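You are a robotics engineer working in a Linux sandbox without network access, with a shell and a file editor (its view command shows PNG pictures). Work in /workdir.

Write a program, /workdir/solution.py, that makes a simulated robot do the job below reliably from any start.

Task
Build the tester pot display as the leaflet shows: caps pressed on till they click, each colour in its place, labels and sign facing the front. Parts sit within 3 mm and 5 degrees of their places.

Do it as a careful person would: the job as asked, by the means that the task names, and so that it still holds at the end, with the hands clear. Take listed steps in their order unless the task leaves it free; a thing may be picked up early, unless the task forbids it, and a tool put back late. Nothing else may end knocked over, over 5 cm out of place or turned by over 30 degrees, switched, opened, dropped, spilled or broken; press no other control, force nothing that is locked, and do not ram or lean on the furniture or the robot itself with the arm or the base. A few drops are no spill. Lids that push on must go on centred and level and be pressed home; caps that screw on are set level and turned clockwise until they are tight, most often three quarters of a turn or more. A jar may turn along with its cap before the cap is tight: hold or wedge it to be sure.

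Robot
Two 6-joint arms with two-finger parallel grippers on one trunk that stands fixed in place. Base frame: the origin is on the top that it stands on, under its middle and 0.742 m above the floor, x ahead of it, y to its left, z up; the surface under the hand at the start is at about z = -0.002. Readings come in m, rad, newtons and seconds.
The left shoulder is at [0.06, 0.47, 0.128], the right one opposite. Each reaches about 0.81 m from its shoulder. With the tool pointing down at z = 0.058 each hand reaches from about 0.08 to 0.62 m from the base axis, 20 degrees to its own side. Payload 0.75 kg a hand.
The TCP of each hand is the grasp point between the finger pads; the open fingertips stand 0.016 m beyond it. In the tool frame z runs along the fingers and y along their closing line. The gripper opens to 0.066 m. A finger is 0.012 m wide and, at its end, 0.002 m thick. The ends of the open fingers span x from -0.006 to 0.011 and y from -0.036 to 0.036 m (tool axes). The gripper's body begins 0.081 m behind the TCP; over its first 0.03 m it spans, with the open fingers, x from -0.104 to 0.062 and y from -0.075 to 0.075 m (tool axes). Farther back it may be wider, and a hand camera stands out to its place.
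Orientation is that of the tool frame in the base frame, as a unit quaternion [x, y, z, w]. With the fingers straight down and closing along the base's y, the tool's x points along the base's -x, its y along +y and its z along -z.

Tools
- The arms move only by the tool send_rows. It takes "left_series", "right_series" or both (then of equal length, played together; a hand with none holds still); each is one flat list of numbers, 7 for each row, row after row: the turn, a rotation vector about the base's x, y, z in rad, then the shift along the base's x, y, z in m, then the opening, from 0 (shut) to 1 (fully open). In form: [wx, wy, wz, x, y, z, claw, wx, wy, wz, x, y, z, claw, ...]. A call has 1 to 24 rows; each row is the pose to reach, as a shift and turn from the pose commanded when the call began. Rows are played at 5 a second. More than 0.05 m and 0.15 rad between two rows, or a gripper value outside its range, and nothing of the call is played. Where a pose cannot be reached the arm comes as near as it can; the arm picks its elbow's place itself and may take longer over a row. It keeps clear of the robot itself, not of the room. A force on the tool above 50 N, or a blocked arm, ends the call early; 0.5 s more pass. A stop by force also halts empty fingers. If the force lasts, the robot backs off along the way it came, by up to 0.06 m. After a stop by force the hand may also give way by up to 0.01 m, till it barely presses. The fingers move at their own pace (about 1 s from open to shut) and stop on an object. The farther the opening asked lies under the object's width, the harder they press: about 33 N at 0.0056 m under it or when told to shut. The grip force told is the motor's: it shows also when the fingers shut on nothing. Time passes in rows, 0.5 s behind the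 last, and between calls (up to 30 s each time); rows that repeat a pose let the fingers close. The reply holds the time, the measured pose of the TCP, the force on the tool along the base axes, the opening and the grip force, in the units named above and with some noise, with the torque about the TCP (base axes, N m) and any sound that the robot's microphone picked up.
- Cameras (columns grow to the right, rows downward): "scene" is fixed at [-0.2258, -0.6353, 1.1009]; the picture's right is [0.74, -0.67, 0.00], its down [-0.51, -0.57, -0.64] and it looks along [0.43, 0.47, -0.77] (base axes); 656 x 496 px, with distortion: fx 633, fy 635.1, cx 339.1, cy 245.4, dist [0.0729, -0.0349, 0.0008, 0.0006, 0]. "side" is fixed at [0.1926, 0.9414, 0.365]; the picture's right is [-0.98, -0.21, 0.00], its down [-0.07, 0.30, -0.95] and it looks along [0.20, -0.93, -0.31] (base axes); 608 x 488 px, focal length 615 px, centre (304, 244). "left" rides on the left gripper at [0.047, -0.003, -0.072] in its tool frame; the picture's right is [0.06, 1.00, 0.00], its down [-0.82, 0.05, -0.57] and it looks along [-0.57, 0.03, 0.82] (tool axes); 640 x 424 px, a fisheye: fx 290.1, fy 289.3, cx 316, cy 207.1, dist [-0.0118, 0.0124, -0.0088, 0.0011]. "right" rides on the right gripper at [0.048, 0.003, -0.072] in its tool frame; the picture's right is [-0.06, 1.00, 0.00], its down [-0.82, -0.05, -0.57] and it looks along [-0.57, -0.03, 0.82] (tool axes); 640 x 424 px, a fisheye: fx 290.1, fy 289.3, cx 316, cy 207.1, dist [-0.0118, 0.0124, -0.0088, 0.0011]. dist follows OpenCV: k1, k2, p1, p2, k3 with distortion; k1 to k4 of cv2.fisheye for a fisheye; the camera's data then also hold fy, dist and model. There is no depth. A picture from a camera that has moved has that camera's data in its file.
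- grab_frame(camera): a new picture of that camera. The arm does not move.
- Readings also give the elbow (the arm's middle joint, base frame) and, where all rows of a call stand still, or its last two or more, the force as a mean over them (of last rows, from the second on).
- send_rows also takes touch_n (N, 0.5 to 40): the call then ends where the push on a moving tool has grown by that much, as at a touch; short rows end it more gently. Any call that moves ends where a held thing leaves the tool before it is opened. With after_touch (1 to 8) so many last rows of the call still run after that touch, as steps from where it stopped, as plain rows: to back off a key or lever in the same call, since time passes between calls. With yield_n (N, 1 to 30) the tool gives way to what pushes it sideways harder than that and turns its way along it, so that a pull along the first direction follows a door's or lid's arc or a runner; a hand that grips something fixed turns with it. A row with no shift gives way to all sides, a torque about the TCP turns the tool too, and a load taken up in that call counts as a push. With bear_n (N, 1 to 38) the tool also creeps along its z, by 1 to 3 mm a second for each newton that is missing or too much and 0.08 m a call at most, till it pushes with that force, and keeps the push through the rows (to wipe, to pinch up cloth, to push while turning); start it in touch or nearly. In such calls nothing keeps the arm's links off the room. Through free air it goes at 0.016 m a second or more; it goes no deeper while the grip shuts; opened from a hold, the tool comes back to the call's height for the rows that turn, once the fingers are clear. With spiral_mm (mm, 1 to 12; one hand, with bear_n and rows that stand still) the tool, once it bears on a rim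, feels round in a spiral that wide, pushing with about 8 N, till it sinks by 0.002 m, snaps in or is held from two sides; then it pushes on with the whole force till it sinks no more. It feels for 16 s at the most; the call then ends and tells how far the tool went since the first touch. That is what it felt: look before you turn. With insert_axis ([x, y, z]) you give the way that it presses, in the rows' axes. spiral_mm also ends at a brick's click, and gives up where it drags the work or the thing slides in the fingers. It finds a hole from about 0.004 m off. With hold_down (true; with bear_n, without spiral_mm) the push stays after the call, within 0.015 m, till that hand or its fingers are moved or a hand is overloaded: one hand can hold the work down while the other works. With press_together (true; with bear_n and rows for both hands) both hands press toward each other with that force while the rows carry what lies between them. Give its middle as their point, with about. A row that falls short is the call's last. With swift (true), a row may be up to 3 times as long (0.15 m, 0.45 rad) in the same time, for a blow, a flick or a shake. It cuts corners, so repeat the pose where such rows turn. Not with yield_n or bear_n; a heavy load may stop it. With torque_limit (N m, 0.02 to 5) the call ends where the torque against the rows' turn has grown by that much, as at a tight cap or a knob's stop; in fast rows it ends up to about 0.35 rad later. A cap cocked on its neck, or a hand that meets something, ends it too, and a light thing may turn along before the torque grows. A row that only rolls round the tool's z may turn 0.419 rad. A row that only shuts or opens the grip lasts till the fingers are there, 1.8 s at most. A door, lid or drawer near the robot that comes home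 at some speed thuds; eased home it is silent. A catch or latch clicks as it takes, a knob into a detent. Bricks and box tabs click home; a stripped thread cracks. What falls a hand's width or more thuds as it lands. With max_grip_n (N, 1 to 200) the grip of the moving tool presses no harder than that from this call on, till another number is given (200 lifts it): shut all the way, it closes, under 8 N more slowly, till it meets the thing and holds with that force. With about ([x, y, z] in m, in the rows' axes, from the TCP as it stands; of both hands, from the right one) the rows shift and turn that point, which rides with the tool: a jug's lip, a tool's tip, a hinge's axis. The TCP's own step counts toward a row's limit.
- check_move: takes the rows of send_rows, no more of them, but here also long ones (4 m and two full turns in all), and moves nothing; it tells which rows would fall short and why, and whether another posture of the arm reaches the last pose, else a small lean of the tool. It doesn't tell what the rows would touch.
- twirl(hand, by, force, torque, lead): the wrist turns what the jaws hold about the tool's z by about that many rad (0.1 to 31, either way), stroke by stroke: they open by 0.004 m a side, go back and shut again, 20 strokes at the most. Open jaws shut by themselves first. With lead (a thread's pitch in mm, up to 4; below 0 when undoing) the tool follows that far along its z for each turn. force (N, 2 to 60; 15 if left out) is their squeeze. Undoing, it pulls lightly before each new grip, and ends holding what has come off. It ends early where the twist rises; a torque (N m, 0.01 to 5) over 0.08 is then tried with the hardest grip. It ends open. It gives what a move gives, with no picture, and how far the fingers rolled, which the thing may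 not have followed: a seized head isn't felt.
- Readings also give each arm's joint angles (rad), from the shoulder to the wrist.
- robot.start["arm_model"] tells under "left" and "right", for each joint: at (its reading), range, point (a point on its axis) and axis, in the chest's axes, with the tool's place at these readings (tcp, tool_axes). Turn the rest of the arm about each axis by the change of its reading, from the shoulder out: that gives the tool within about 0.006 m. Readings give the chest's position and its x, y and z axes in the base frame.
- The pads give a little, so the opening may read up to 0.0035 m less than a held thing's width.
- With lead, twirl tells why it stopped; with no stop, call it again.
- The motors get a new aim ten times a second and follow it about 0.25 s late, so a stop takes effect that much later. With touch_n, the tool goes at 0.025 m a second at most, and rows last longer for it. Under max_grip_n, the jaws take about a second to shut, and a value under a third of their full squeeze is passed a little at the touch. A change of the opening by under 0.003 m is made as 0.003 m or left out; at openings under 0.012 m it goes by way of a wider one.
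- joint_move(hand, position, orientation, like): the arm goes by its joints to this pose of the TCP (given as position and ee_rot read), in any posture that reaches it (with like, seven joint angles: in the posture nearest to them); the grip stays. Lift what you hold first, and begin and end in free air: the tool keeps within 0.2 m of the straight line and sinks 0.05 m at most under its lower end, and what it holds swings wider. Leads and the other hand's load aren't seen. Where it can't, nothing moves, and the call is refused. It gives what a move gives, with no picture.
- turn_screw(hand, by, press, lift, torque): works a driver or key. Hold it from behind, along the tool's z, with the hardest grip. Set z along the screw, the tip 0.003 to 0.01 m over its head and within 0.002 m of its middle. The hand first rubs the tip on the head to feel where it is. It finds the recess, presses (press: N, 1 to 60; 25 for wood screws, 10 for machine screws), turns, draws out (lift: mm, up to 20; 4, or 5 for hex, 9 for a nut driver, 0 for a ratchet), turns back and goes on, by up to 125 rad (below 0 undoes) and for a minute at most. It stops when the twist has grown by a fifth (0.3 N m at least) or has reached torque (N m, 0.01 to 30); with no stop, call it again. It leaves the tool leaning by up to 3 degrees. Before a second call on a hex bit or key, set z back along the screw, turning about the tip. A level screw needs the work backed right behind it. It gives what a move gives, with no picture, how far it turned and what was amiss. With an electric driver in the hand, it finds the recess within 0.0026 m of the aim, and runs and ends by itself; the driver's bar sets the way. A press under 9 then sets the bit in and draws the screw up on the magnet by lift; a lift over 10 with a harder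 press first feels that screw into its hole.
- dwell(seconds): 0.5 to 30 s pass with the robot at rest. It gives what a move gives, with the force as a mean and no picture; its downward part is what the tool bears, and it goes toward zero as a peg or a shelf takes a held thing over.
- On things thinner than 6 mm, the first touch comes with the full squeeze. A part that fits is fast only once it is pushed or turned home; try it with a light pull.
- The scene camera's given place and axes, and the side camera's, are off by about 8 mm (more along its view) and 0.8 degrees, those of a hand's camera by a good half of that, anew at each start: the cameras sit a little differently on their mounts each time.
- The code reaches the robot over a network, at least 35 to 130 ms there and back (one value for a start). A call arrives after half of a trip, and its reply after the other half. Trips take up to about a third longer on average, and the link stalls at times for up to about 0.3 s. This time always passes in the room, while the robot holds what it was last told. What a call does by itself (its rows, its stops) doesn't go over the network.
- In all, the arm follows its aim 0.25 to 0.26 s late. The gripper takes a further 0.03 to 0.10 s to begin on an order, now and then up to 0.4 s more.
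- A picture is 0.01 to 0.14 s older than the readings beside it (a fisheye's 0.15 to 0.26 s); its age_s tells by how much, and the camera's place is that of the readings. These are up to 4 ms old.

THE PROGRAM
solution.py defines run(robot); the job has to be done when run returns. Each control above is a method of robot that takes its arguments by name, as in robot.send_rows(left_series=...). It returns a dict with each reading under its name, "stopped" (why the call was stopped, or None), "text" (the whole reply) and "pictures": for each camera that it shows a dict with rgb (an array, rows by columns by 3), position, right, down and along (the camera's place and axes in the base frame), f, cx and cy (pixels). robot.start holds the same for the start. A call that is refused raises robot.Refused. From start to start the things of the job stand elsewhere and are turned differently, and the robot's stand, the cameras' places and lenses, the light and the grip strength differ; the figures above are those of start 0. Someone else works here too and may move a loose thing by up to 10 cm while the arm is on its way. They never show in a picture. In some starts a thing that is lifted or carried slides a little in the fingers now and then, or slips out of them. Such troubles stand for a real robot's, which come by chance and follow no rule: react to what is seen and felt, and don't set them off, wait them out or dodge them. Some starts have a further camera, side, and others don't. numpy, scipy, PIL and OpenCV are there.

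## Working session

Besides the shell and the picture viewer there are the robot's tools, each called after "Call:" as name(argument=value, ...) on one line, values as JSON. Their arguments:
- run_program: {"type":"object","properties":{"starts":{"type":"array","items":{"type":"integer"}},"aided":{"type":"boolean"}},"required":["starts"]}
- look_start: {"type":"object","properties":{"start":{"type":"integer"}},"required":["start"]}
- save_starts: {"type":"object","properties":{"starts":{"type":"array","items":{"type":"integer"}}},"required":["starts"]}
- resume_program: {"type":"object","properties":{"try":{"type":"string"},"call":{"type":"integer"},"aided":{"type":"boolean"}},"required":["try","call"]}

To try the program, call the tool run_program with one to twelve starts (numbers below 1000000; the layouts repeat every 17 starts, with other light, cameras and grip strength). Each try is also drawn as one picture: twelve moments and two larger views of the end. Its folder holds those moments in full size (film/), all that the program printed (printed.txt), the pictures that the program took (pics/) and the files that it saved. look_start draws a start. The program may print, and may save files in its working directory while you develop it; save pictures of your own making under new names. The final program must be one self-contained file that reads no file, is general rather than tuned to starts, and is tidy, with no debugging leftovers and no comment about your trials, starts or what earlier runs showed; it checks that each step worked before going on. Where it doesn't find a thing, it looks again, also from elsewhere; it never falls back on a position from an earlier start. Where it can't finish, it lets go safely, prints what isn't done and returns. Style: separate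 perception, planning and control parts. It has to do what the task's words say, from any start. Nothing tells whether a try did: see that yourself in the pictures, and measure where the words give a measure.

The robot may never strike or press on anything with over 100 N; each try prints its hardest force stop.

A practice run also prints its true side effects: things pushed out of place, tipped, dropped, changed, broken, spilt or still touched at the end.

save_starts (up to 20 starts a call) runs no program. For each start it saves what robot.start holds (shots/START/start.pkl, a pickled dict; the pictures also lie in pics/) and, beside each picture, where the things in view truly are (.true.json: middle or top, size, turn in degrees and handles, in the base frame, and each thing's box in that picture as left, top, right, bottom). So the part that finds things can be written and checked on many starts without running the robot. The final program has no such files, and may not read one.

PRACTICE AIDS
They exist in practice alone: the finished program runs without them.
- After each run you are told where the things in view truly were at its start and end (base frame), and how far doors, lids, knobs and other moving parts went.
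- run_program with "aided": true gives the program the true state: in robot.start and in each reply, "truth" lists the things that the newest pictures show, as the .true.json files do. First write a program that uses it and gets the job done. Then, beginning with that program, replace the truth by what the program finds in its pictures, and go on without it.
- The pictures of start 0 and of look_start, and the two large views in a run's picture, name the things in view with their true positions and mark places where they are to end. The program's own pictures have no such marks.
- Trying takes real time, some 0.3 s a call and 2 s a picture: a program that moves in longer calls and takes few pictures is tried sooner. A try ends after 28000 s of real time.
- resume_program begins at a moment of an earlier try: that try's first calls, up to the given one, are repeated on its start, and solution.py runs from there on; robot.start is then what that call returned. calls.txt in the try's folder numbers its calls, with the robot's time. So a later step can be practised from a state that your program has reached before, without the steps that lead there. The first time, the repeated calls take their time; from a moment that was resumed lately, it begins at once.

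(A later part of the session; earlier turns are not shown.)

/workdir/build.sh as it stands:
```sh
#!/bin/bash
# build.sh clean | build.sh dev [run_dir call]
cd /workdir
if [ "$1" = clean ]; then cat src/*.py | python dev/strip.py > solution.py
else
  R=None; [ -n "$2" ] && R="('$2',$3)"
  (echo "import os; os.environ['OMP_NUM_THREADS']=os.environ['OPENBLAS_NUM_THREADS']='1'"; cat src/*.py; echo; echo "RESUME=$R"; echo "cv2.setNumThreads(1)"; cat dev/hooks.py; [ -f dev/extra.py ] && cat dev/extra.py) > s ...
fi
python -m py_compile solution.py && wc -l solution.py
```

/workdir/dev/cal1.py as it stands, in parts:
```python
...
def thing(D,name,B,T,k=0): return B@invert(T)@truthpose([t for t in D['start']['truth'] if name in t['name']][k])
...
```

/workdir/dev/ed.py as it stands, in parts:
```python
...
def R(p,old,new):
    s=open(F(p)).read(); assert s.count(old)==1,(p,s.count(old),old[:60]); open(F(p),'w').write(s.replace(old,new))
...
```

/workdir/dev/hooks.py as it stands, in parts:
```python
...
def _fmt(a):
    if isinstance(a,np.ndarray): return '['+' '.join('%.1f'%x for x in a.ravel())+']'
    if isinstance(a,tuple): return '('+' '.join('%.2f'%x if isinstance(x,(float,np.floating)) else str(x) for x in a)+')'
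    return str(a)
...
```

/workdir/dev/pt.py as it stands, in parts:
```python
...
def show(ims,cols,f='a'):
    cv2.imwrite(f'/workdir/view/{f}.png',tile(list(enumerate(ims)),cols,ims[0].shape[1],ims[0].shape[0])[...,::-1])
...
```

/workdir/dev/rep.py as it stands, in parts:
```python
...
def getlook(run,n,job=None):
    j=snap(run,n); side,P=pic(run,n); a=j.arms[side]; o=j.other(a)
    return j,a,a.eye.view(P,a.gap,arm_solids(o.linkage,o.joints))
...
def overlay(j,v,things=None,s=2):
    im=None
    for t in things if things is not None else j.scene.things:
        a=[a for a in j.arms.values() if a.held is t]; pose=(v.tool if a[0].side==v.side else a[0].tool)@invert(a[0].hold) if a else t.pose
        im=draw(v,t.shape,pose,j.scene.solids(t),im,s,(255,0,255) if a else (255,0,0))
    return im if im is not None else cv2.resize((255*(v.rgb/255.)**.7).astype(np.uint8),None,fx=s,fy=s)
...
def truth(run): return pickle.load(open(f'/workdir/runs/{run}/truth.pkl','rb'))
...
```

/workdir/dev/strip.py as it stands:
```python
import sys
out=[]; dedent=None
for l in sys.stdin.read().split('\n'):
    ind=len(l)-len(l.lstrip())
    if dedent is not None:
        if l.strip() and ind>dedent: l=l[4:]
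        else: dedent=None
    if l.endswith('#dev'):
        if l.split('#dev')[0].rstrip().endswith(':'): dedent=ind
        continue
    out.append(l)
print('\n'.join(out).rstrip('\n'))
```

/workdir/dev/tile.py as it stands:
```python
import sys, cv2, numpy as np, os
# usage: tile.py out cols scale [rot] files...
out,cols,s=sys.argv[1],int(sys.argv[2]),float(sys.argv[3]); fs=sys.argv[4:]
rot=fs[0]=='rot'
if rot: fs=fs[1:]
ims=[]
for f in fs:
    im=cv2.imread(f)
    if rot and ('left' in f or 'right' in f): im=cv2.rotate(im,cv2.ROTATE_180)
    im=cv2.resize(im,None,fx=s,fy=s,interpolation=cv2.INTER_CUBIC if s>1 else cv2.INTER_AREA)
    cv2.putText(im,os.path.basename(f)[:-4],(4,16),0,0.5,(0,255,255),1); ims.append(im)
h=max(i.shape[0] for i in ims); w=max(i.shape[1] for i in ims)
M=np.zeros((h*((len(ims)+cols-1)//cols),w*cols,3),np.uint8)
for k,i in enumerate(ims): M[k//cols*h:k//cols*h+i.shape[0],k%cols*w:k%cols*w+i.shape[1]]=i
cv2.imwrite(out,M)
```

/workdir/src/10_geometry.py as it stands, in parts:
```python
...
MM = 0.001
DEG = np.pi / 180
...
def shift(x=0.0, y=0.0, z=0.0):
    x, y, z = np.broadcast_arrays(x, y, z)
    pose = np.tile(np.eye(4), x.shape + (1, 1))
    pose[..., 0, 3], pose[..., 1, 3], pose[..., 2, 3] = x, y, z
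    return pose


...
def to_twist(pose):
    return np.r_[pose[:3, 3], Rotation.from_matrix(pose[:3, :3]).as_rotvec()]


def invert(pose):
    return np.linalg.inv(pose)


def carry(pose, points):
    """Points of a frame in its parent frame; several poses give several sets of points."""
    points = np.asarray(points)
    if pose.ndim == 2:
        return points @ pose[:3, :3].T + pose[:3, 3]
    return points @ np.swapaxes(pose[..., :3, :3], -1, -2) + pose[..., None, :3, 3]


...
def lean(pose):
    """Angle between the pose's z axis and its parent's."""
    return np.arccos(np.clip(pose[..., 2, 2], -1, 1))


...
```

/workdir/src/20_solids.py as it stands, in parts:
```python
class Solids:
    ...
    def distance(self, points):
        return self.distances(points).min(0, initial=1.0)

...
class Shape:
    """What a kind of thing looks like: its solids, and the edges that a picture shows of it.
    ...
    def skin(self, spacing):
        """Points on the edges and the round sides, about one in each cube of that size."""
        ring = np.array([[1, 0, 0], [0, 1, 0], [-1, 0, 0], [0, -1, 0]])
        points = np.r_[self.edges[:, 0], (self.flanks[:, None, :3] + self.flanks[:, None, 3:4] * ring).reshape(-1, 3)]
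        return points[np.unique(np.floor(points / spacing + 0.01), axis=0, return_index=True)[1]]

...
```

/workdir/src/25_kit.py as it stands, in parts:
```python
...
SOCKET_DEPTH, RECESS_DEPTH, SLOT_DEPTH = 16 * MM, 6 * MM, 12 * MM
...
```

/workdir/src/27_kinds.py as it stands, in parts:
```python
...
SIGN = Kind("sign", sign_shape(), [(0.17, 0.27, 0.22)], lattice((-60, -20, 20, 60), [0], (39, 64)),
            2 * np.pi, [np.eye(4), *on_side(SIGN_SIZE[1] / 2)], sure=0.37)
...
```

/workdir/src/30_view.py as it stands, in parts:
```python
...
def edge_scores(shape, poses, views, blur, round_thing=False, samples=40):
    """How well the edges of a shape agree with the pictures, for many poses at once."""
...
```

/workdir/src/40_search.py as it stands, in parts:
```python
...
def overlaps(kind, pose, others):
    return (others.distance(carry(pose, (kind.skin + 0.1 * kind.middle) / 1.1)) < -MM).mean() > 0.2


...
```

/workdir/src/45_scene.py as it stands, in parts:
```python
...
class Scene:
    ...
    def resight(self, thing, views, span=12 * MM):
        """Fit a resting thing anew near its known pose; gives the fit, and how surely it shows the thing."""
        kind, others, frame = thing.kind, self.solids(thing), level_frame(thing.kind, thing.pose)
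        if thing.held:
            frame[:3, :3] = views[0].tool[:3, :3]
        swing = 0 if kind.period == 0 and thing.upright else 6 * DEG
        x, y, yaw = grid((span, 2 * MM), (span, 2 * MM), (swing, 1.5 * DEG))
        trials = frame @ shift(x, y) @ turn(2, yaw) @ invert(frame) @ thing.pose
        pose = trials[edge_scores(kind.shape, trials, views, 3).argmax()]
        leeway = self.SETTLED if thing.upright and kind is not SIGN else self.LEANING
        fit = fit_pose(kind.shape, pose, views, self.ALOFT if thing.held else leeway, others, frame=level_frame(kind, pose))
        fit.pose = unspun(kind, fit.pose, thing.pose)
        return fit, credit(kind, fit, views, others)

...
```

```bash
cd /workdir && cp -r src backup/src_ctx8 && cat src/40_search.py && cat dev/ed.py && grep -n "def paint" -A50 dev/fake.py
```

```text
# ======================================================================================
# Perception: finding things
# ======================================================================================

def likeness(colours, wanted):
    """From 0 to 1: how much each colour is like each wanted one, in hue more than in lightness."""
    colours, wanted = colours + np.float32(0.1), np.array(wanted, np.float32) + np.float32(0.1)
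    norms, wanted_norms = np.sqrt(np.einsum("nk,nk->n", colours, colours))[:, None], np.linalg.norm(wanted, axis=1)
    tolerance = 0.055 + 0.25 * np.arccos(np.minimum(wanted.sum(1) / wanted_norms / 3 ** 0.5, 1))
    hue = 1 - colours @ wanted.T / (norms * wanted_norms)
    return np.exp(-hue / tolerance ** 2 - (np.log(norms / wanted_norms) / 0.55) ** 2)


def colour_agreement(points, views, wanted, shun_table=False):
    """For each point and wanted colour, how well the pictures agree that it has this colour."""
    points = points.astype(np.float32)
    total, count = np.zeros((len(points), len(wanted))), np.full((len(points), 1), 0.3)
    for view in views:
        offsets = points - view.eye.astype(np.float32)
        near = np.flatnonzero(np.einsum("nk,nk->n", offsets, offsets) < 0.55 ** 2)
        near = near[sample(view.clear, view.project(points[near])) > 254]
        colours = view.colours(points[near])
        agreement = likeness(colours, wanted)
        if shun_table:
            agreement *= 1 - 0.8 * np.exp((unit(colours + 0.03) @ unit(view.table + 0.03) - 1) / 0.025 ** 2)[:, None]
        total[near] += agreement
        count[near] += 1
    return total / count


class Area:
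    """A rectangle of the table in which to search."""

    def __init__(self, x, y, half_x, half_y=None):
        self.centre, self.half = np.array([x, y]), np.array([half_x, half_y or half_x])

    def spots(self, step, margin=0.0):
        """A grid over the area, and its shape."""
        counts = np.round((self.half + margin) / step).astype(int)
        return self.centre + np.stack(grid(*((count * step, step) for count in counts)), 1), 2 * counts + 1


WORKSPACE = Area(0.39, 0.0, 0.39, 0.68)


def colour_search(kind, rest, views, area, others):
    """The poses, for one way of resting, at which the colours fit a kind best, and how well they fit."""
    step = np.clip(kind.reach / 5, 2.5 * MM, 4 * MM) if kind.reach < 0.15 else 7 * MM
    count = 2000 if kind.stands_out else 30000
    probes = carry(rest, kind.probes)
    middle = np.r_[probes[:, :2].mean(0), 0]
    probes -= middle
    spots, size = area.spots(step, margin=np.linalg.norm(probes[:, :2], axis=1).max())
    maps = {}
    for level in np.unique(np.round(probes[:, 2], 3)):
        points = np.c_[spots, np.full(len(spots), level)]
        agreement = np.float32(colour_agreement(points, views, kind.colours, not kind.stands_out).max(1).reshape(size))
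        agreement -= 0.6 * kind.stands_out * cv2.blur(agreement, (int(2 * kind.reach / step) + 8,) * 2)
        likely = np.flatnonzero(agreement > 0.08)
        agreement.flat[likely[others.distance(points[likely]) < 2 * MM]] = 0
        maps[level] = agreement
    period = kind.period if abs(rest[2, 2]) > 0.999 or kind is LEAFLET else 2 * np.pi
    yaws = np.linspace(0, period, max(1, int(period * kind.reach / step / 1.5)), endpoint=False)
    inside = (np.abs(spots - area.centre) <= area.half + step / 2).all(1)
    found = []
    for yaw in yaws:
        score = sum(cv2.warpAffine(maps[np.round(z, 3)], np.array([[1, 0, -y / step], [0, 1, -x / step]]), size[::-1])
                    for x, y, z in carry(turn(2, yaw), probes)).ravel() * inside / len(probes)
        best = np.flatnonzero(score > 0.08)
        found.append(np.c_[spots[best], np.full(len(best), yaw), score[best]][np.argsort(-score[best])[:count]])
    found = np.concatenate(found)
    x, y, yaw, scores = found[np.argsort(-found[:, 3])[:count]].T
    return shift(x, y) @ turn(2, yaw) @ shift(*-middle) @ rest, scores


def views_of(kind, pose, views, most=8):
    """The nearest of the views that show a fair part of a thing."""
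    points = carry(pose, kind.skin[::len(kind.skin) // 12 + 1])
    good = [view for view in views if (sample(view.clear, view.project(points)) > 254).mean() > 0.25]
    return sorted(good, key=lambda view: np.linalg.norm(view.eye - points.mean(0)))[:most]


def overlaps(kind, pose, others):
    return (others.distance(carry(pose, (kind.skin + 0.1 * kind.middle) / 1.1)) < -MM).mean() > 0.2


def level_frame(kind, pose):
    return shift(*carry(pose, kind.middle))


def search(kind, rests, views, area, others):
    """Poses at which a kind may be, and how well colours and edges speak for each."""
    poses, scores = [], []
    for rest in rests:
        placed, hues = colour_search(kind, rest, views, area, others)
        round_thing = kind.period == 0 and abs(rest[2, 2]) > 0.999
        edges = edge_scores(kind.shape, placed, views, 2.5, round_thing, samples=30)
        best = np.argsort(-edges * np.sqrt(hues))[:2000]
        for detail in kind.details:
            edges[best] = np.minimum(edges[best], 0.05 + 2 * edge_scores(detail, placed[best], views, 2.5, round_thing))
        poses.append(placed[best])
        scores.append(edges[best] * np.sqrt(hues[best]))
    return np.concatenate(poses), np.concatenate(scores)


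def edge_share(shape, pose, views, others):
    """How well the pictures' edges run along those of a shape."""
    found = possible = 0
    for view in views:
        points, pieces, _ = shape.outline(carry(invert(pose), view.eye))
        seen = view.shows(carry(pose, points), others)
        agreement, weight = edge_agreement(view, 1.2, *(view.project(carry(pose, ends[seen]))
                                                        for ends in (points, points + 0.3 * pieces)))
        found, possible = found + agreement.sum(), possible + weight.sum()
    return max(found, 0) / (possible + 8)


def credit(kind, fit, views, others):
    """From 0 to 1: how surely a fit shows a thing of this kind."""
    hue = colour_agreement(carry(fit.pose, kind.probes), views, kind.colours).max(1).mean()
    if kind is SIGN:
        swatches = np.c_[SWATCHES, np.tile([-2 * MM, 26 * MM], (len(SWATCHES), 1))]
        hue = np.diag(colour_agreement(carry(fit.pose, swatches), views, list(PAINTS.values()))).mean()
    share, *details = (edge_share(shape, fit.pose, views, others) for shape in (kind.shape, *kind.details))
    DBG.append((fit.support, share, hue, *details))  #dev
    completeness = min([1] + [0.2 + 2.6 * detail / max(share, 0.1) for detail in details])
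    return np.sqrt(fit.support * share) * min(1, 0.4 + 1.2 * hue) * completeness


def refit(kind, pose, views, others, leeway):
    """A score from 0 to 1, and the fit of a kind near a pose."""
    close = views_of(kind, pose, views)
    fit = fit_pose(kind.shape, pose, close, leeway, others, frame=level_frame(kind, pose))
    return credit(kind, fit, close, others), fit


def best_fits(kind, poses, scores, views, others, leeway, tries):
    """Scores and fits of a kind at the likeliest of some poses, the best first."""
    middles, found = carry(poses, kind.middle[None])[:, 0], []
    while len(found) < tries and scores.max(initial=0) > 0.04:
        best = scores.argmax()
        alike = np.abs(wrap(heading(poses) - heading(poses[best]), kind.period or 2 * np.pi)) < 0.5
        scores[(np.linalg.norm(middles - middles[best], axis=1) < 18 * MM) & (alike | (kind.period == 0))] = 0
        if not overlaps(kind, poses[best], others):
            found.append(refit(kind, poses[best], views, others, leeway))
    return sorted(found, key=lambda each: -each[0])
"""tiny edit helper: R(file prefix, old, new)"""
import glob
def F(p): return glob.glob(f'/workdir/src/{p}*')[0]
def R(p,old,new):
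    s=open(F(p)).read(); assert s.count(old)==1,(p,s.count(old),old[:60]); open(F(p),'w').write(s.replace(old,new))
def B(p,start,end,new):
    """replace from start up to (not including) end; end None = rest"""
    s=open(F(p)).read(); assert s.count(start)==1,(p,s.count(start),start); i=s.index(start); k=len(s) if end is None else s.index(end,i+1)
    open(F(p),'w').write(s[:i]+new+s[k:])
16:def paint(t,p):
17-    k=t.kind; col=np.tile(PAINTS.get(t.name,k.colours[0]),(len(p),1)); x,y,z=p.T; top=z>k.height-3e-4
18-    def hole(cx,cy,r,f): col[top&(np.hypot(x-cx,y-cy)<r)]*=f
19-    if k is POT: col[(np.abs(np.arctan2(x,-y))<LABEL_ANGLE)&(z>.009)&(z<.036)]=CREAM
20-    if k is BASE:
21-        for a in row_of(4): hole(a,FRONT_ROW,RECESS_RADIUS,.7)
22-        for (a,b),g in itertools.product((SHORT_SOCKET,LONG_SOCKET),(-1,1)): hole(a*g,b,SOCKET_RADIUS,.3)
23-    if 'shelf' in k.name:
24-        n=3 if 'long' in k.name else 2
25-        for a in row_of(n): hole(a,0,RECESS_RADIUS,.8)
26-        for g in(-1,1): col[np.hypot(x-g*(.105 if n==3 else .073),y)<.0055]*=.5
27-    if k is RACK:
28-        for a in RACK_HOLES: hole(a,0,.0116,.5)
29-    if k is ARCH: col[top&(np.abs(y)<.0026)&(np.abs(x)<.077)]*=.3
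30-    if k is SIGN:
31-        for a,q in zip(SWATCHES,PAINTS.values()): col[(y<-.0019)&(np.abs(x-a)<.0068)&(z>.0175)&(z<.0345)]=q
32-    return col
33-def render(lens,C):
34-    R=(lens.rays@C[:3,:3].T.astype(np.float32)).reshape(-1,3); e=C[:3,3]
35-    D=np.where(R[:,2]<-1e-3,(TAB-e[2])/np.minimum(R[:,2],-1e-3),9.); im=np.where((D<2)[:,None],np.float32([.82,.62,.52]),np.float32([.6,.6,.5]))
36-    for t in W+[None]:
37-        S=t.solids if t else FIX
38-        for P,h,dr in zip(S.poses,S.halves,S.drums):
39-            v=P[:3,3]-e; n=np.linalg.norm(v); r=np.linalg.norm(h)
40-            I=np.flatnonzero(R@np.float32(v/n)>np.sqrt(1-(r/n)**2)) if r<n else np.arange(len(R))
41-            o=-v@P[:3,:3]; u=R[I]@P[:3,:3]+1e-9; a,b=(-h-o)/u,(h-o)/u; lo,hi=np.minimum(a,b),np.maximum(a,b)
42-            if dr:
43-                A=(u[:,:2]**2).sum(1); Bq=u[:,:2]@o[:2]; q=Bq**2-A*(o[:2]@o[:2]-h[0]**2); q=np.sign(q)*np.sqrt(np.abs(q)); lo[:,0]=(-Bq-q)/A; hi[:,0]=(-Bq+q)/A; lo[:,1]=-9; hi[:,1]=9
44-            T=lo.max(1); ok=(T<hi.min(1))&(T>0)&(T<D[I]); I,T,u,ax=I[ok],T[ok],u[ok],lo[ok].argmax(1); p=o+T[:,None]*u
45-            N=np.eye(3)[ax]*np.sign(p)
46-            if dr: N[ax==0]=unit(p[ax==0]*[1,1,0])
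47-            sh=.72+.28*(N@P[:3,:3].T)@[.25,.15,.95]; D[I]=T
48-            im[I]=sh[:,None]*(paint(t,carry(invert(t.pose)@P,p)) if t else [.85,.72,.45])
49-    im=cv2.GaussianBlur(im.reshape(lens.rays.shape)*215,(0,0),.8); return np.uint8(np.clip(im,0,255))
50-class Robot:
51-    class Refused(Exception): pass
52-    def __init__(r):
53-        r.t=0; r.n=0; r.A={}; r.masks={}; r.worst=0
54-        for h in('left','right'):
55-            L=Linkage(h); q=L.solve(tool_reading(ST,h)); r.A[h]=dict(L=L,q=q,aim=q.copy(),gap=.066,held=None,lens=Lens(ST['pictures'][h]),M=invert(tool_reading(ST,h))@pose_of(ST['pictures'][h]))
56-        r.start=dict(r.read(),pictures=ST['pictures'])
57-    def read(r,stopped=None,heard=None):
58-        o=dict(clock=r.t,stopped=stopped,text='heard: snap' if heard else '',heard=heard); r.n+=1
59-        for h,a in r.A.items():
60-            T=a['L'].tool(a['q']); o.update({h+'_position':T[:3,3].round(4),h+'_ee_rot':Rotation.from_matrix(T[:3,:3]).as_quat().round(3),h+'_finger_gap':a['gap'],h+'_contact_force':[0,0,0]})
61-        return o
62-    def trouble(r,what,name):
63-        t=next((t for t in TR if t[0]==what and t[1]==name),None)
64-        if t: TR.remove(t); print('   !!',t)
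65-        return t
66-    def free(r,t,pose,c,rad):
```

```bash
cd /workdir && cat dev/rep.py && cat dev/hooks.py && ls runs | tail -20 && grep -n "track sign" runs/03[23]*/trace.txt | head -40
```

```text
"""load look snapshots of a run"""
from pt import *
import json,glob,os
RESUME=None
exec(open('/workdir/dev/hooks.py').read()); TRACE=lambda *a,**k:None
import pt as _pt; _pt._fmt=_fmt
np.set_printoptions(linewidth=200,suppress=True,precision=2,floatmode='maxprec')
_L={}
def allpics(run): return sorted([f for f in glob.glob(f'/workdir/runs/{run}/pics/*.json') if 'true' not in f and ('left' in f or 'right' in f)],key=lambda f:int(os.path.basename(f).split('_')[0]))
def readpic(f):
    P=json.load(open(f)); P['rgb']=cv2.imread(f[:-4]+'png')[...,::-1].copy(); return f.split('_')[-1][:-5],P
def pic(run,n):
    L=looks(run); return readpic(allpics(run)[L.index(n)-len(L)])
def lenses(run):
    if run not in _L: _L[run]={s:Lens(readpic(([f for f in allpics(run) if s in f] or [f'/workdir/start0/pics/000_{s}.json'])[0])[1]) for s in('left','right')}
    return _L[run]
def snap(run,n,tag='look'): return _load(f'/workdir/runs/{run}/snap/{tag}{n:04d}.pkl',None,lenses(run))
def getlook(run,n,job=None):
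    j=snap(run,n); side,P=pic(run,n); a=j.arms[side]; o=j.other(a)
    return j,a,a.eye.view(P,a.gap,arm_solids(o.linkage,o.joints))
def looks(run): return sorted(int(f[-8:-4]) for f in glob.glob(f'/workdir/runs/{run}/snap/look*.pkl'))
def overlay(j,v,things=None,s=2):
    im=None
    for t in things if things is not None else j.scene.things:
        a=[a for a in j.arms.values() if a.held is t]; pose=(v.tool if a[0].side==v.side else a[0].tool)@invert(a[0].hold) if a else t.pose
        im=draw(v,t.shape,pose,j.scene.solids(t),im,s,(255,0,255) if a else (255,0,0))
    return im if im is not None else cv2.resize((255*(v.rgb/255.)**.7).astype(np.uint8),None,fx=s,fy=s)
def steps(run): return sorted(int(f[-8:-4]) for f in glob.glob(f'/workdir/runs/{run}/snap/step*.pkl'))
def survey_views(run):
    L=looks(run); j=snap(run,L[0]) if L else snap(run,steps(run)[0],'step'); F=allpics(run); N=36 if int(run[:3])<34 else 44; F=F[:len(F)-len(L)][-N:]; V=[]
    for i,f in enumerate(F):
        side,P=readpic(f); a=j.arms[side]; o=j.other(a)
        V.append(a.eye.view(P,.02 if N-i in(8,7,2,1) else .066,arm_solids(o.linkage,o.home)))
    for a in j.arms.values():
        a.eye.balance([v for v in V if v.side==a.side]); [a.eye.place(v) for v in V if v.side==a.side]
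    return j,V
def truth(run): return pickle.load(open(f'/workdir/runs/{run}/truth.pkl','rb'))
if __name__=='__main__':
    run=sys.argv[1]; bare=sys.argv[2]=='b'; ns=list(map(int,sys.argv[3:])); ims=[]; s=2 if len(ns)<=1 else 1
    for n in ns:
        j,a,v=getlook(run,n); ims.append(overlay(j,v,[] if bare else None,s)[::-1,::-1].copy())
    show(ims,min(2,len(ims)))
"""exec'd at the end of the dev build: tracing, snapshots, resume"""
import pickle as _pk, time as _time, io as _io, os as _os
np.set_printoptions(linewidth=220,suppress=True,precision=1,floatmode='fixed')
DBG=[]; UNITS=freedom(1,1,1,1,1,1); _S=dict(n=0,truth=None,clock=0,job=None,looks=[],log=None,T=None)
def _fmt(a):
    if isinstance(a,np.ndarray): return '['+' '.join('%.1f'%x for x in a.ravel())+']'
    if isinstance(a,tuple): return '('+' '.join('%.2f'%x if isinstance(x,(float,np.floating)) else str(x) for x in a)+')'
    return str(a)
def TRACE(*a,thing=None):
    if _S['log'] is None: _S['log']=open('trace.txt','w',buffering=1)
    _S['log'].write('%d %.0fs '%(_S['n'],_S['clock'])+' '.join(map(_fmt,a))+'\n')
_KINDS={k.name:k for k in [BASE,POT,CAP,ARCH,SIGN,RACK,CUP,LEAFLET,*POSTS.values(),*SHELVES.values()]}
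class _P(_pk.Pickler):
    def persistent_id(s,o):
        if isinstance(o,Kind): return ('kind',o.name)
        if isinstance(o,type) and globals().get(o.__name__) is o: return ('class',o.__name__)
        if isinstance(o,_Proxy): return ('robot',0)
        if type(o).__name__=='method': return ('big',0)
        if isinstance(o,Lens): return ('lens',[s for s,a in _S['job'].arms.items() if a.eye.lens is o][0])
        if isinstance(o,np.ndarray) and o.size>100000: return ('big',0)
def _load(f,robot=None,lenses=None):
    class U(_pk.Unpickler):
        def persistent_load(s,p): return _KINDS[p[1]] if p[0]=='kind' else globals()[p[1]] if p[0]=='class' else robot if p[0]=='robot' else lenses[p[1]] if p[0]=='lens' else None
    job=U(open(f,'rb')).load()
    for a in job.arms.values():
        a.eye.__dict__.setdefault('table',np.array([.75,.62,.47])); a.eye.masks={}; a.eye.disc=np.uint8(a.eye.lens.rays[...,2]>np.cos(Lens.FIELD))*255
    return job
def SNAPSHOT(job,tag='step'):
    _os.makedirs('snap',exist_ok=True)
    with open('snap/%s%04d.pkl'%(tag,_S['n']),'wb') as f: _P(f).dump(job)
    if tag=='step': TRACE('snapshot cpu %.0f'%_time.process_time())
def RESTORE(job):
    if RESUME:
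        f='/workdir/runs/%s/snap/step%04d.pkl'%RESUME
        job=_load(f if _os.path.exists(f) else f.replace('/step','/look'),job.arms['left'].robot,{s:a.eye.lens for s,a in job.arms.items()}); _S['n']=RESUME[1]
        fresh=leaflet_steps(); job.placed={fresh[job.steps.index(k)]:v for k,v in job.placed.items()}; job.steps=fresh; job.tries=Counter()
    _S['job']=job; return job
class _Proxy:
    def __init__(s,r):
        s._r=r; s.start=dict(r.start); s.Refused=r.Refused
        if RESUME:
            import json
            f='/workdir/runs/%s/lenses.pkl'%RESUME[0]
            P=_pk.load(open(f,'rb')) if _os.path.exists(f) else _pk.load(open('/workdir/shots/%s/start.pkl'%RESUME[0].split('start')[1],'rb'))['pictures']
            s.start['pictures']={h:dict(P[h],rgb=np.zeros((424,640,3),np.uint8)) for h in('left','right')}
        _pk.dump({h:{k:v for k,v in s.start['pictures'][h].items() if k!='rgb'} for h in('left','right')},open('lenses.pkl','wb'))
    def __getattr__(s,k):
        def f(**a):
            _S['n']+=1; r=getattr(s._r,k)(**a); _S['clock']=r.get('clock',_S['clock'])
            extra=[l for l in r['text'].split('\n') if l.strip() and not l.startswith(('left_','right_','chest','clock','left joints allow','right joints allow','stops so far'))]
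            if extra and (k!='grab_frame' or _S.get('verbose')): TRACE('    >',k,' | '.join(extra)[:300])
            if _S.get('verbose'): print(_S['n'],k,sorted(set(r)-_S.setdefault('keys',set()))); _S['keys']|=set(r)
            if k=='grab_frame':
                if r.get('truth'): _S['looks'].append((_S['n'],r['truth']))
                if _S['job'].scene.base is not None: SNAPSHOT(_S['job'],'look')
            else:
                _S['last']=r
            return r
        return f
_run=run
def run(robot):
    try: _run(_Proxy(robot))
    finally:
        _pk.dump((robot.start.get('truth'),_S['looks']),open('truth.pkl','wb')); print('cpu %.0f'%_time.process_time())
033_start9
034_start0
fake
fake1
fake10
fake11
fake12
fake13
fake14
fake15
fake16
fake17
fake2
fake3
fake4
fake5
fake6
fake7
fake8
fake9
runs/032_start0/trace.txt:492:1060 1308s   track sign score 0.35 (0.87 0.60 0.07) moved [-0.6 -1.1 0.2 -0.8 0.7 0.5]
runs/032_start0/trace.txt:493:1064 1311s   track sign score 0.25 (0.72 0.50 0.01) moved [0.1 -0.4 -0.0 -0.2 -0.1 0.2]
runs/032_start2/trace.txt:440:1016 1297s   track sign score 0.20 (0.48 0.29 0.12) moved [-2.8 -2.3 0.1 -0.1 -0.1 2.4]
runs/032_start2/trace.txt:441:1020 1301s   track sign score 0.31 (0.85 0.55 0.05) moved [-5.3 -1.2 0.1 0.0 -0.1 -2.5]
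runs/032_start3/trace.txt:413:929 1286s   track sign score 0.18 (0.55 0.36 0.00) moved [-4.7 3.5 -0.1 0.1 -0.4 -0.1]
runs/032_start3/trace.txt:414:933 1290s   track sign score 0.27 (0.80 0.54 0.01) moved [4.2 -0.1 0.0 -0.1 -0.3 0.0]
runs/033_start10/trace.txt:392:874 1131s   track sign score 0.32 (0.90 0.60 0.02) moved [-2.0 3.6 -0.0 -0.1 -0.0 0.3]
runs/033_start10/trace.txt:393:878 1136s   track sign score 0.29 (0.84 0.58 0.02) moved [4.0 -0.0 0.0 0.0 -0.0 -0.1]
runs/033_start6/trace.txt:545:1106 1341s   track sign score 0.16 (0.42 0.32 0.02) moved [1.2 3.5 -0.0 2.4 1.0 2.4]
runs/033_start6/trace.txt:546:1110 1345s   track sign score 0.23 (0.64 0.45 0.03) moved [-2.5 1.7 -0.2 -0.6 -0.5 -2.6]
runs/033_start7/trace.txt:427:943 1203s   track sign score 0.19 (0.61 0.38 0.00) moved [-1.4 3.3 0.6 -0.1 0.6 0.5]
runs/033_start7/trace.txt:428:947 1207s   track sign score 0.26 (0.75 0.50 0.02) moved [0.9 -0.1 0.0 -0.0 -0.1 -0.1]
runs/033_start9/trace.txt:511:1217 1673s   track sign score 0.29 (0.79 0.64 0.01) moved [2.4 3.7 -0.0 -0.0 -0.1 -0.3]
runs/033_start9/trace.txt:512:1221 1678s   track sign score 0.26 (0.70 0.55 0.01) moved [0.7 -0.1 -0.0 -0.0 0.1 -0.0]
```

```bash
cd /workdir/dev && python rep.py 033_start6 b 1106 1110 && cp ../view/a.png ../view/b.png && python rep.py 033_start10 b 874 878 && python tile.py ../view/c.png 1 1 ../view/b.png ../view/a.png
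```

```text
(no output)
```

View /workdir/view/c.png

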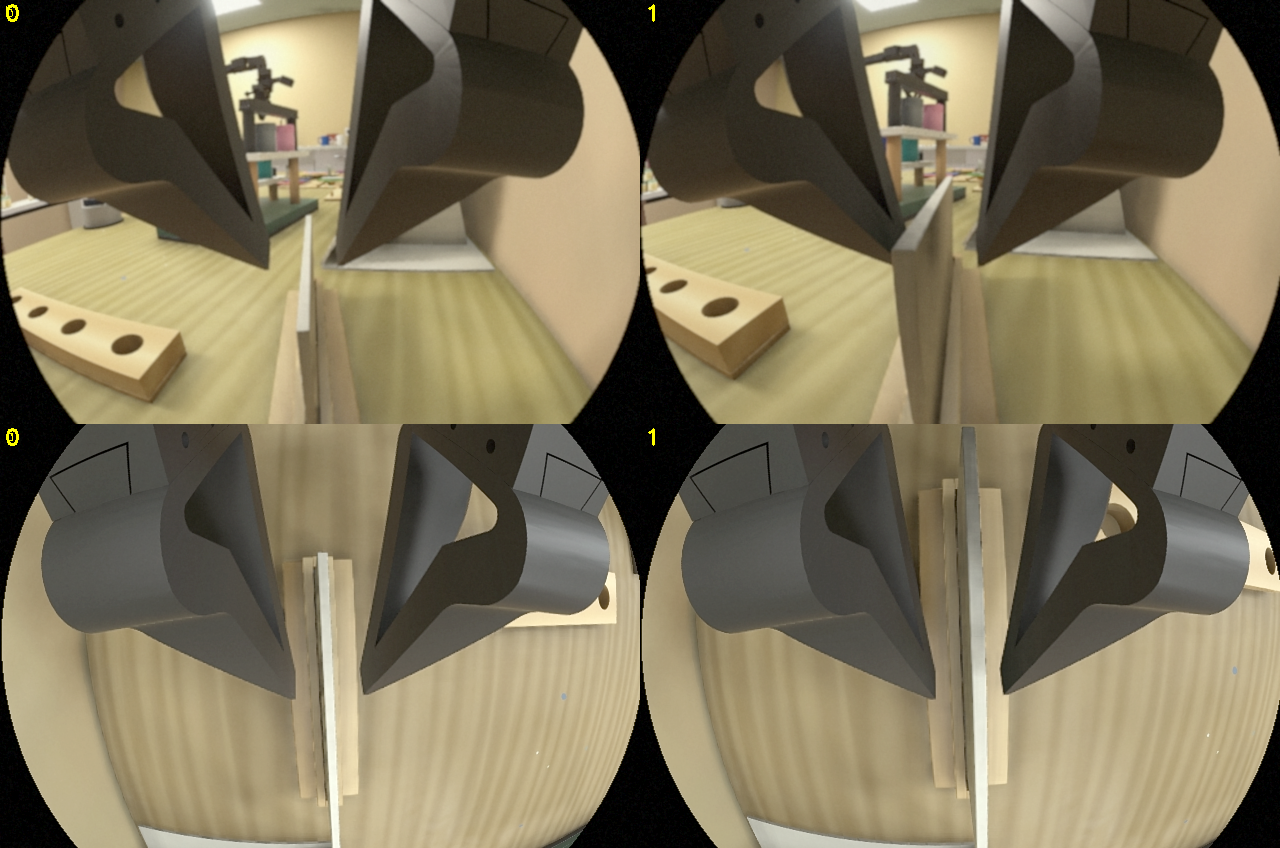

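```bash
cd /workdir/dev && cat > /tmp/e1.py <<'EOF'
from ed import *
R('20','''    `tone` is -1 for a thing darker than what lies round it and 1 for a lighter one.
    """

    def __init__(self, tone=0, spacing=3 * MM):
        self.tone, self.spacing = tone, spacing
''','''    `tone` is -1 for a thing darker than what lies round it and 1 for a lighter one. A face seen at a
    flatter angle than `grazing` is too narrow for both of its edges to show.
    """

    def __init__(self, tone=0, spacing=3 * MM, grazing=0.15):
        self.tone, self.spacing, self.grazing = tone, spacing, grazing
''')
R('20','(facing[0] < 0.15))','(facing[0] < self.grazing))')
R('25','shape, front = Shape(spacing=5 * MM), (0, -1, 0)','shape, front = Shape(spacing=5 * MM, grazing=0), (0, -1, 0)')
R('80','for back in (0.05, 0.08, 0.11, 0.14)])','for back in np.arange(0.05, 0.4, 0.03)])')
R('40','''    return (others.distance(carry(pose, (kind.skin + 0.1 * kind.middle) / 1.1)) < -MM).mean() > 0.2''',
'''    """Whether a thing would lie inside others, leaving aside its foot, which may stand in a socket."""
    body = kind.skin[kind.skin[:, 2] > min(0.2 * kind.height, SOCKET_DEPTH + MM)]
    return (others.distance(carry(pose, (body + 0.1 * kind.middle) / 1.1)) < -MM).mean() > 0.2''')
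R('45','''        if lean(pose) < 15 * DEG:
            return not overlaps(kind, shift(z=SOCKET_DEPTH / 2) @ pose, others)
        return apart > -8 * MM and not overlaps(kind, pose, others)''','''        return (lean(pose) < 15 * DEG or apart > -8 * MM) and not overlaps(kind, pose, others)''')
EOF
PYTHONPATH=. python /tmp/e1.py; cat > sg.py <<'EOF'
from rep import *
cases=[('032_start0',1060,1064),('032_start2',1016,1020),('032_start3',929,933),('033_start10',874,878),('033_start6',1106,1110),('033_start7',943,947),('033_start9',1217,1221)]
ims=[]
for run,a,b in cases:
    T={t['name']:t for t in truth(run)[0]}
    pose=None
    for n,span in((a,12*MM),(b,4*MM)):
        j,arm,v=getlook(run,n); t=[t for t in j.scene.things if t.name=='sign'][0]
        if pose is not None: t.pose=pose
        p0=t.pose.copy(); out=[]
        for dx,dy in ((0,0),(0,3),(0,-3),(4,0),(-4,0)):
            t.pose=p0@shift(dx*MM,dy*MM)
            fit,s=j.scene.resight(t,[v],span); out.append((fit.support,to_twist(invert(p0)@fit.pose)/UNITS))
            if not dx and not dy: pose=fit.pose
        print(run,n,'%.2f'%out[0][0],_fmt(out[0][1]),*['| %.2f %s'%(s,_fmt(x[:2])) for s,x in out[1:]])
        t.pose=pose; ims.append(overlay(j,v,[t],1)[::-1,::-1][:,200:440].copy())
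show(ims,7)
EOF
python sg.py
```

```text
Traceback (most recent call last):
  File "/workdir/dev/sg.py", line 15, in <module>
    print(run,n,'%.2f'%out[0][0],_fmt(out[0][1]),*['| %.2f %s'%(s,_fmt(x[:2])) for s,x in out[1:]])
                                 ^^^^
NameError: name '_fmt' is not defined
```

View /workdir/view/a.png

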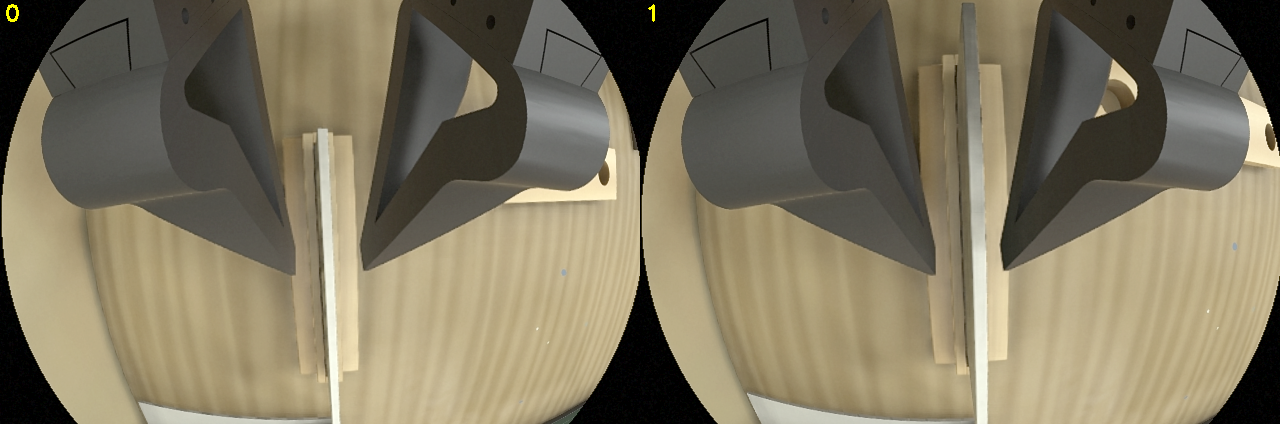

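```bash
cd /workdir/dev && sed -i 's/^import pt as _pt; _pt._fmt=_fmt/import pt as _pt; _pt._fmt=fmt=_fmt/' rep.py && sed -i 's/_fmt/fmt/g' sg.py && python sg.py
```

```text
032_start0 1060 0.90 [-2.3 -1.3 -0.4 -1.0 1.1 0.6] | 0.90 [-2.1 -1.4] | 0.90 [-2.1 -1.4] | 0.87 [-2.5 -1.2] | 0.90 [-2.2 -1.4]
032_start0 1064 0.79 [1.5 -0.3 0.2 -0.2 -0.6 0.0] | 0.77 [1.6 -0.4] | 0.79 [1.5 -0.3] | 0.77 [1.7 -0.3] | 0.79 [1.4 -0.3]
032_start2 1016 0.89 [-2.5 -0.5 -0.6 -0.6 -1.0 -0.1] | 0.91 [-1.6 -0.4] | 0.91 [-1.5 -0.5] | 0.91 [-1.6 -0.4] | 0.88 [-0.8 -0.5]
032_start2 1020 0.91 [1.1 -0.9 -0.8 -0.9 -0.4 -0.2] | 0.91 [1.1 -0.9] | 0.91 [1.1 -1.0] | 0.91 [1.1 -0.9] | 0.91 [1.1 -1.0]
032_start3 929 0.88 [0.5 0.1 -0.5 0.5 0.9 -0.1] | 0.86 [-6.1 0.2] | 0.86 [-5.8 0.1] | 0.88 [0.5 0.0] | 0.85 [-4.0 0.1]
032_start3 933 0.87 [3.9 3.4 -1.3 2.9 -0.4 -0.1] | 0.87 [3.8 3.5] | 0.84 [-6.8 3.8] | 0.87 [3.9 3.2] | 0.87 [3.8 3.4]
033_start10 874 0.90 [-1.2 1.1 -0.8 1.1 0.9 0.3] | 0.87 [-12.1 0.8] | 0.87 [-11.9 0.9] | 0.90 [-1.2 1.0] | 0.90 [-1.3 1.2]
033_start10 878 0.83 [2.3 -0.6 -1.5 -0.3 0.5 -0.2] | 0.76 [-1.3 1.2] | 0.82 [2.4 -0.5] | 0.83 [2.4 -0.6] | 0.72 [-3.1 2.8]
033_start6 1106 0.83 [-4.3 -0.8 -0.3 -0.0 0.9 -0.0] | 0.83 [-4.4 -0.8] | 0.83 [-4.5 -0.8] | 0.83 [-4.4 -0.8] | 0.83 [-4.4 -0.8]
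033_start6 1110 0.79 [1.7 -0.4 0.6 -0.2 -0.6 -0.0] | 0.79 [1.7 -0.4] | 0.79 [1.8 -0.4] | 0.79 [1.8 -0.4] | 0.79 [1.7 -0.4]
033_start7 943 0.91 [-0.5 -0.2 -0.3 0.3 0.8 0.5] | 0.89 [-6.9 -0.4] | 0.88 [-4.2 -0.4] | 0.91 [-0.5 -0.2] | 0.91 [-0.4 -0.3]
033_start7 947 0.80 [3.1 2.5 -1.2 2.2 0.3 -0.2] | 0.78 [2.9 2.2] | 0.79 [3.0 2.2] | 0.79 [3.0 2.4] | 0.79 [-6.1 2.1]
033_start9 1217 0.87 [-0.3 -0.6 0.3 -0.2 -0.1 -0.3] | 0.80 [11.1 -0.7] | 0.80 [11.2 -0.7] | 0.88 [-0.3 -0.5] | 0.85 [-5.7 -0.6]
033_start9 1221 0.81 [1.4 2.0 -0.9 1.6 -1.0 0.2] | 0.82 [1.3 2.2] | 0.82 [1.4 2.1] | 0.82 [1.4 2.0] | 0.82 [1.4 2.1]
```

```bash
cd /workdir/dev && cat > /tmp/e1.py <<'EOF'
from ed import *
R('45','''        pose = trials[edge_scores(kind.shape, trials, views, 3).argmax()]
        leeway = self.SETTLED if thing.upright and kind is not SIGN else self.LEANING
''','''        pose = trials[np.argmax(edge_scores(kind.shape, trials, views, 3) - 0.003 * np.hypot(x, y) / MM)]
        leeway = self.SETTLED if thing.upright else self.LEANING
''')
EOF
PYTHONPATH=. python /tmp/e1.py; python sg.py
```

```text
032_start0 1060 0.85 [-0.2 -0.8 -0.0 -0.5 0.4 0.5] | 0.85 [-0.1 -0.8] | 0.85 [-0.1 -0.8] | 0.85 [-0.1 -0.8] | 0.85 [-3.5 -0.5]
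032_start0 1064 0.74 [-0.1 -0.3 -0.0 -0.2 0.0 0.0] | 0.74 [-0.2 -0.3] | 0.75 [0.1 -0.3] | 0.75 [-0.1 -0.3] | 0.74 [-0.2 -0.3]
032_start2 1016 0.90 [-1.9 0.2 -0.2 -0.0 0.1 -0.0] | 0.90 [-2.0 0.2] | 0.90 [-1.9 0.2] | 0.90 [-2.0 0.2] | 0.90 [-2.0 0.2]
032_start2 1020 0.89 [0.0 0.0 -0.2 -0.0 -0.1 -0.0] | 0.89 [0.0 0.0] | 0.89 [0.0 0.0] | 0.89 [0.0 0.0] | 0.89 [0.0 0.0]
032_start3 929 0.87 [0.3 -0.5 -0.1 0.0 0.0 -0.0] | 0.84 [-4.1 -0.5] | 0.85 [-5.9 -0.5] | 0.87 [0.3 -0.5] | 0.84 [-4.1 -0.5]
032_start3 933 0.83 [1.7 0.0 -0.4 0.0 0.0 -0.0] | 0.83 [1.6 0.0] | 0.83 [1.7 0.0] | 0.83 [1.7 0.0] | 0.83 [1.7 0.0]
033_start10 874 0.90 [-0.4 -0.2 -0.2 0.0 0.0 0.3] | 0.86 [-10.9 -0.3] | 0.87 [-11.0 -0.3] | 0.90 [-0.4 -0.2] | 0.87 [-3.2 -0.2]
033_start10 878 0.81 [0.7 -0.0 -0.4 0.0 0.0 0.0] | 0.80 [-4.1 -0.0] | 0.82 [3.6 -0.1] | 0.81 [3.8 -0.1] | 0.80 [-5.9 -0.1]
033_start6 1106 0.82 [-2.2 -0.6 0.0 0.1 0.3 0.1] | 0.82 [-2.2 -0.6] | 0.82 [-2.3 -0.7] | 0.82 [-2.2 -0.6] | 0.82 [-2.2 -0.6]
033_start6 1110 0.80 [-0.4 -0.4 0.2 -0.2 -0.0 -0.1] | 0.80 [-0.4 -0.5] | 0.80 [-0.4 -0.5] | 0.80 [-0.4 -0.5] | 0.80 [-0.3 -0.4]
033_start7 943 0.91 [-0.2 -0.6 -0.0 0.0 0.0 0.6] | 0.88 [-6.8 -0.7] | 0.91 [-0.2 -0.6] | 0.91 [-0.3 -0.6] | 0.88 [-6.8 -0.7]
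033_start7 947 0.78 [1.2 -0.0 -0.2 0.0 0.0 -0.1] | 0.79 [1.2 -0.0] | 0.78 [1.3 -0.0] | 0.78 [1.2 -0.0] | 0.79 [1.2 -0.0]
033_start9 1217 0.88 [-0.2 -0.4 0.0 0.0 -0.0 -0.4] | 0.87 [-0.2 -0.4] | 0.87 [-0.1 -0.4] | 0.88 [-0.1 -0.4] | 0.87 [-0.2 -0.4]
033_start9 1221 0.80 [1.1 0.1 -0.2 0.0 -0.0 0.1] | 0.80 [1.0 0.1] | 0.80 [1.1 0.1] | 0.80 [1.2 0.1] | 0.80 [1.1 0.1]
```

View /workdir/view/a.png

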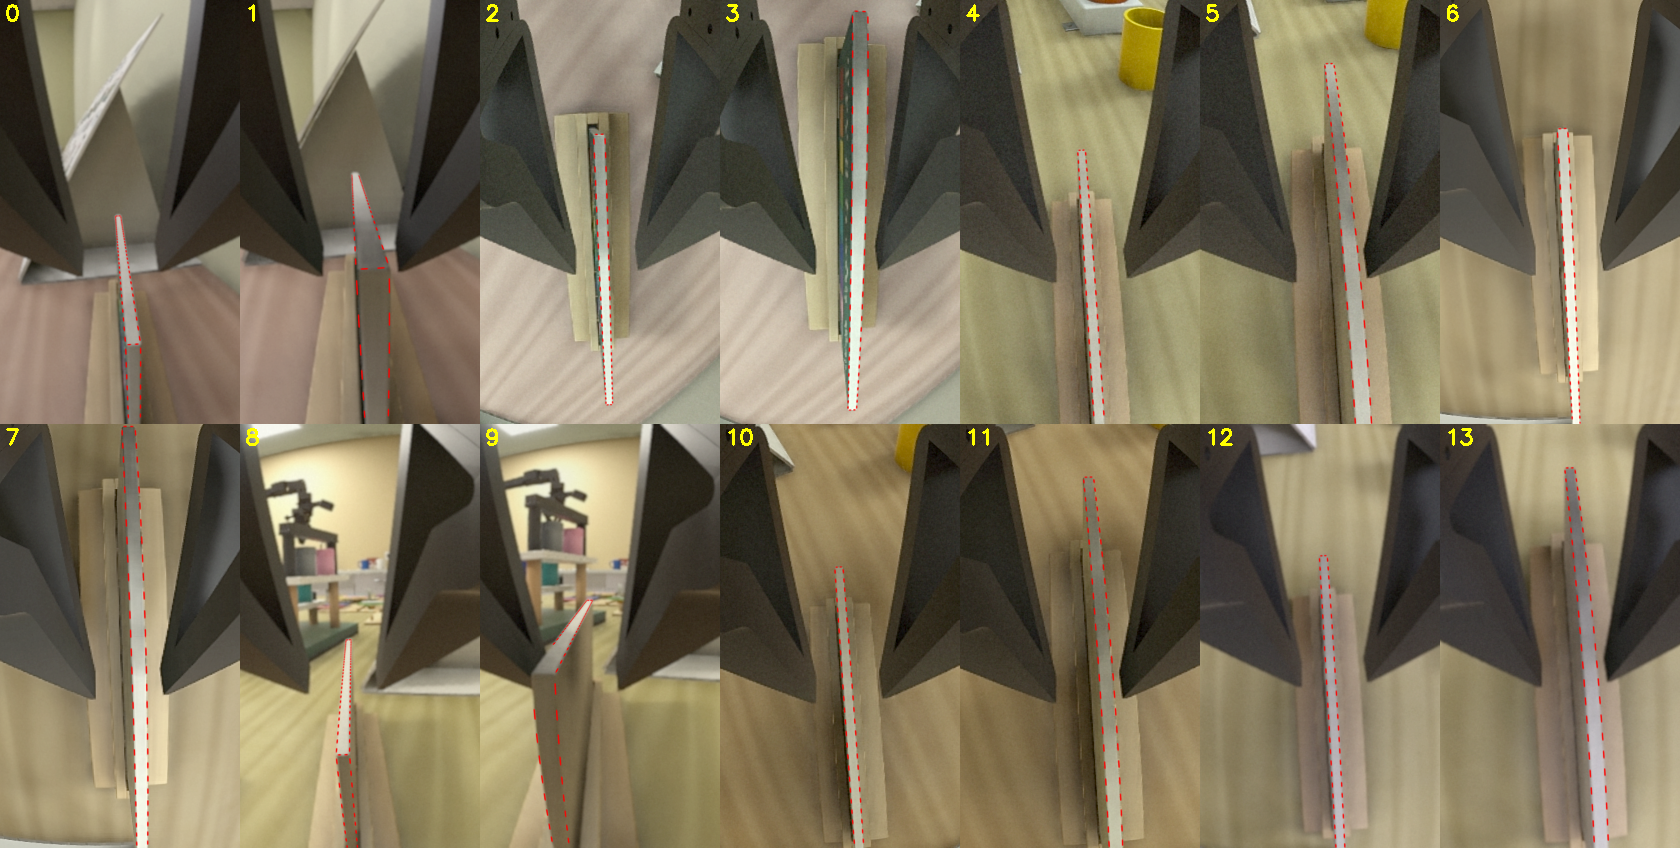

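```bash
cd /workdir && ./build.sh dev && cd dev && cat ft.sh && N=6 timeout 560 ./ft.sh "14 stop=1" "14 skip=17"
```

```text
2780 solution.py
#!/bin/bash
# ft.sh "args1" "args2" ... : run fake.py, two at a time
i=0; for a in "$@"; do i=$((i+1)); echo "$a tag=$i"; done | xargs -P2 -I{} bash -c 'o=$(python /workdir/dev/fake.py {} 2>&1 | grep -v "^cpu" | uniq -w 10 | tail -${N:-8} | cut -c1-200); echo "== {}"; echo "$o"'
== 14 stop=1 tag=1
The display is built.
t 340 calls 252 seated 1/19 labels [-0.2] held []
== 14 skip=17 tag=2
   released sign at [ 371.9 -220.4  185.5] lean 4
Setback: the sign is not where it was.
Not done: sign.
t 748 calls 530 seated 18/19 labels [0.0 0.0 0.0 0.0 0.0 0.0 0.0 0.0 0.0] held []
```

```bash
cd /workdir/dev && cat det3.py | head -30; timeout 570 python det3.py 0 3 5 8 11 14 2>&1 | tail -20
```

```text
"""stock on the saved survey data: posts only vs truth"""
from cal1 import *
import pt; pt._fmt=str
for s in map(int,sys.argv[1:]):
    D,eyes,V,S0,T=full(s); B=S0.base.pose; S=Scene(); S.set_base(B); t0=time.time(); S.take_stock(V); t1=time.time(); out=[]
    U=[carry(B@invert(T),u['centre']) for u in D['start']['truth'] if 'post' in u['name']]
    for t in S.things:
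        if 'post' in t.name: out.append('%s%.2f/%.0f'%(t.name[0],refit(t.kind,t.pose,V,S.solids(t),S.STANDING)[0],min(np.linalg.norm(u-t.middle) for u in U)*1e3))
    for t in S.lost:
        out.append('LOST '+t.name+' '+' '.join('%.2f/%.0f'%(sc,min(np.linalg.norm(u-carry(p,t.kind.middle)) for u in U)*1e3) for sc,p in S.traces(t,V,WORKSPACE)[:4]))
    print(s,'%.0fs %.0fs'%(t1-t0,time.time()-t1),*out,flush=True)
0 22s 0s l0.51/1 l0.46/1 s0.61/2 s0.49/1
3 21s 0s l0.50/2 l0.48/3 s0.52/3 s0.45/2
5 21s 0s l0.55/3 l0.55/2 s0.51/1 s0.50/2
8 23s 22s l0.50/4 l0.47/4 s0.52/3 s0.44/5 LOST sign 0.42/113 0.34/114 0.33/114 0.28/116
11 22s 0s l0.51/2 l0.50/1 s0.53/2 s0.53/1
14 21s 39s l0.57/2 l0.54/1 s0.48/1 LOST short post 0.28/21 0.24/62 0.16/18 0.14/1078
```

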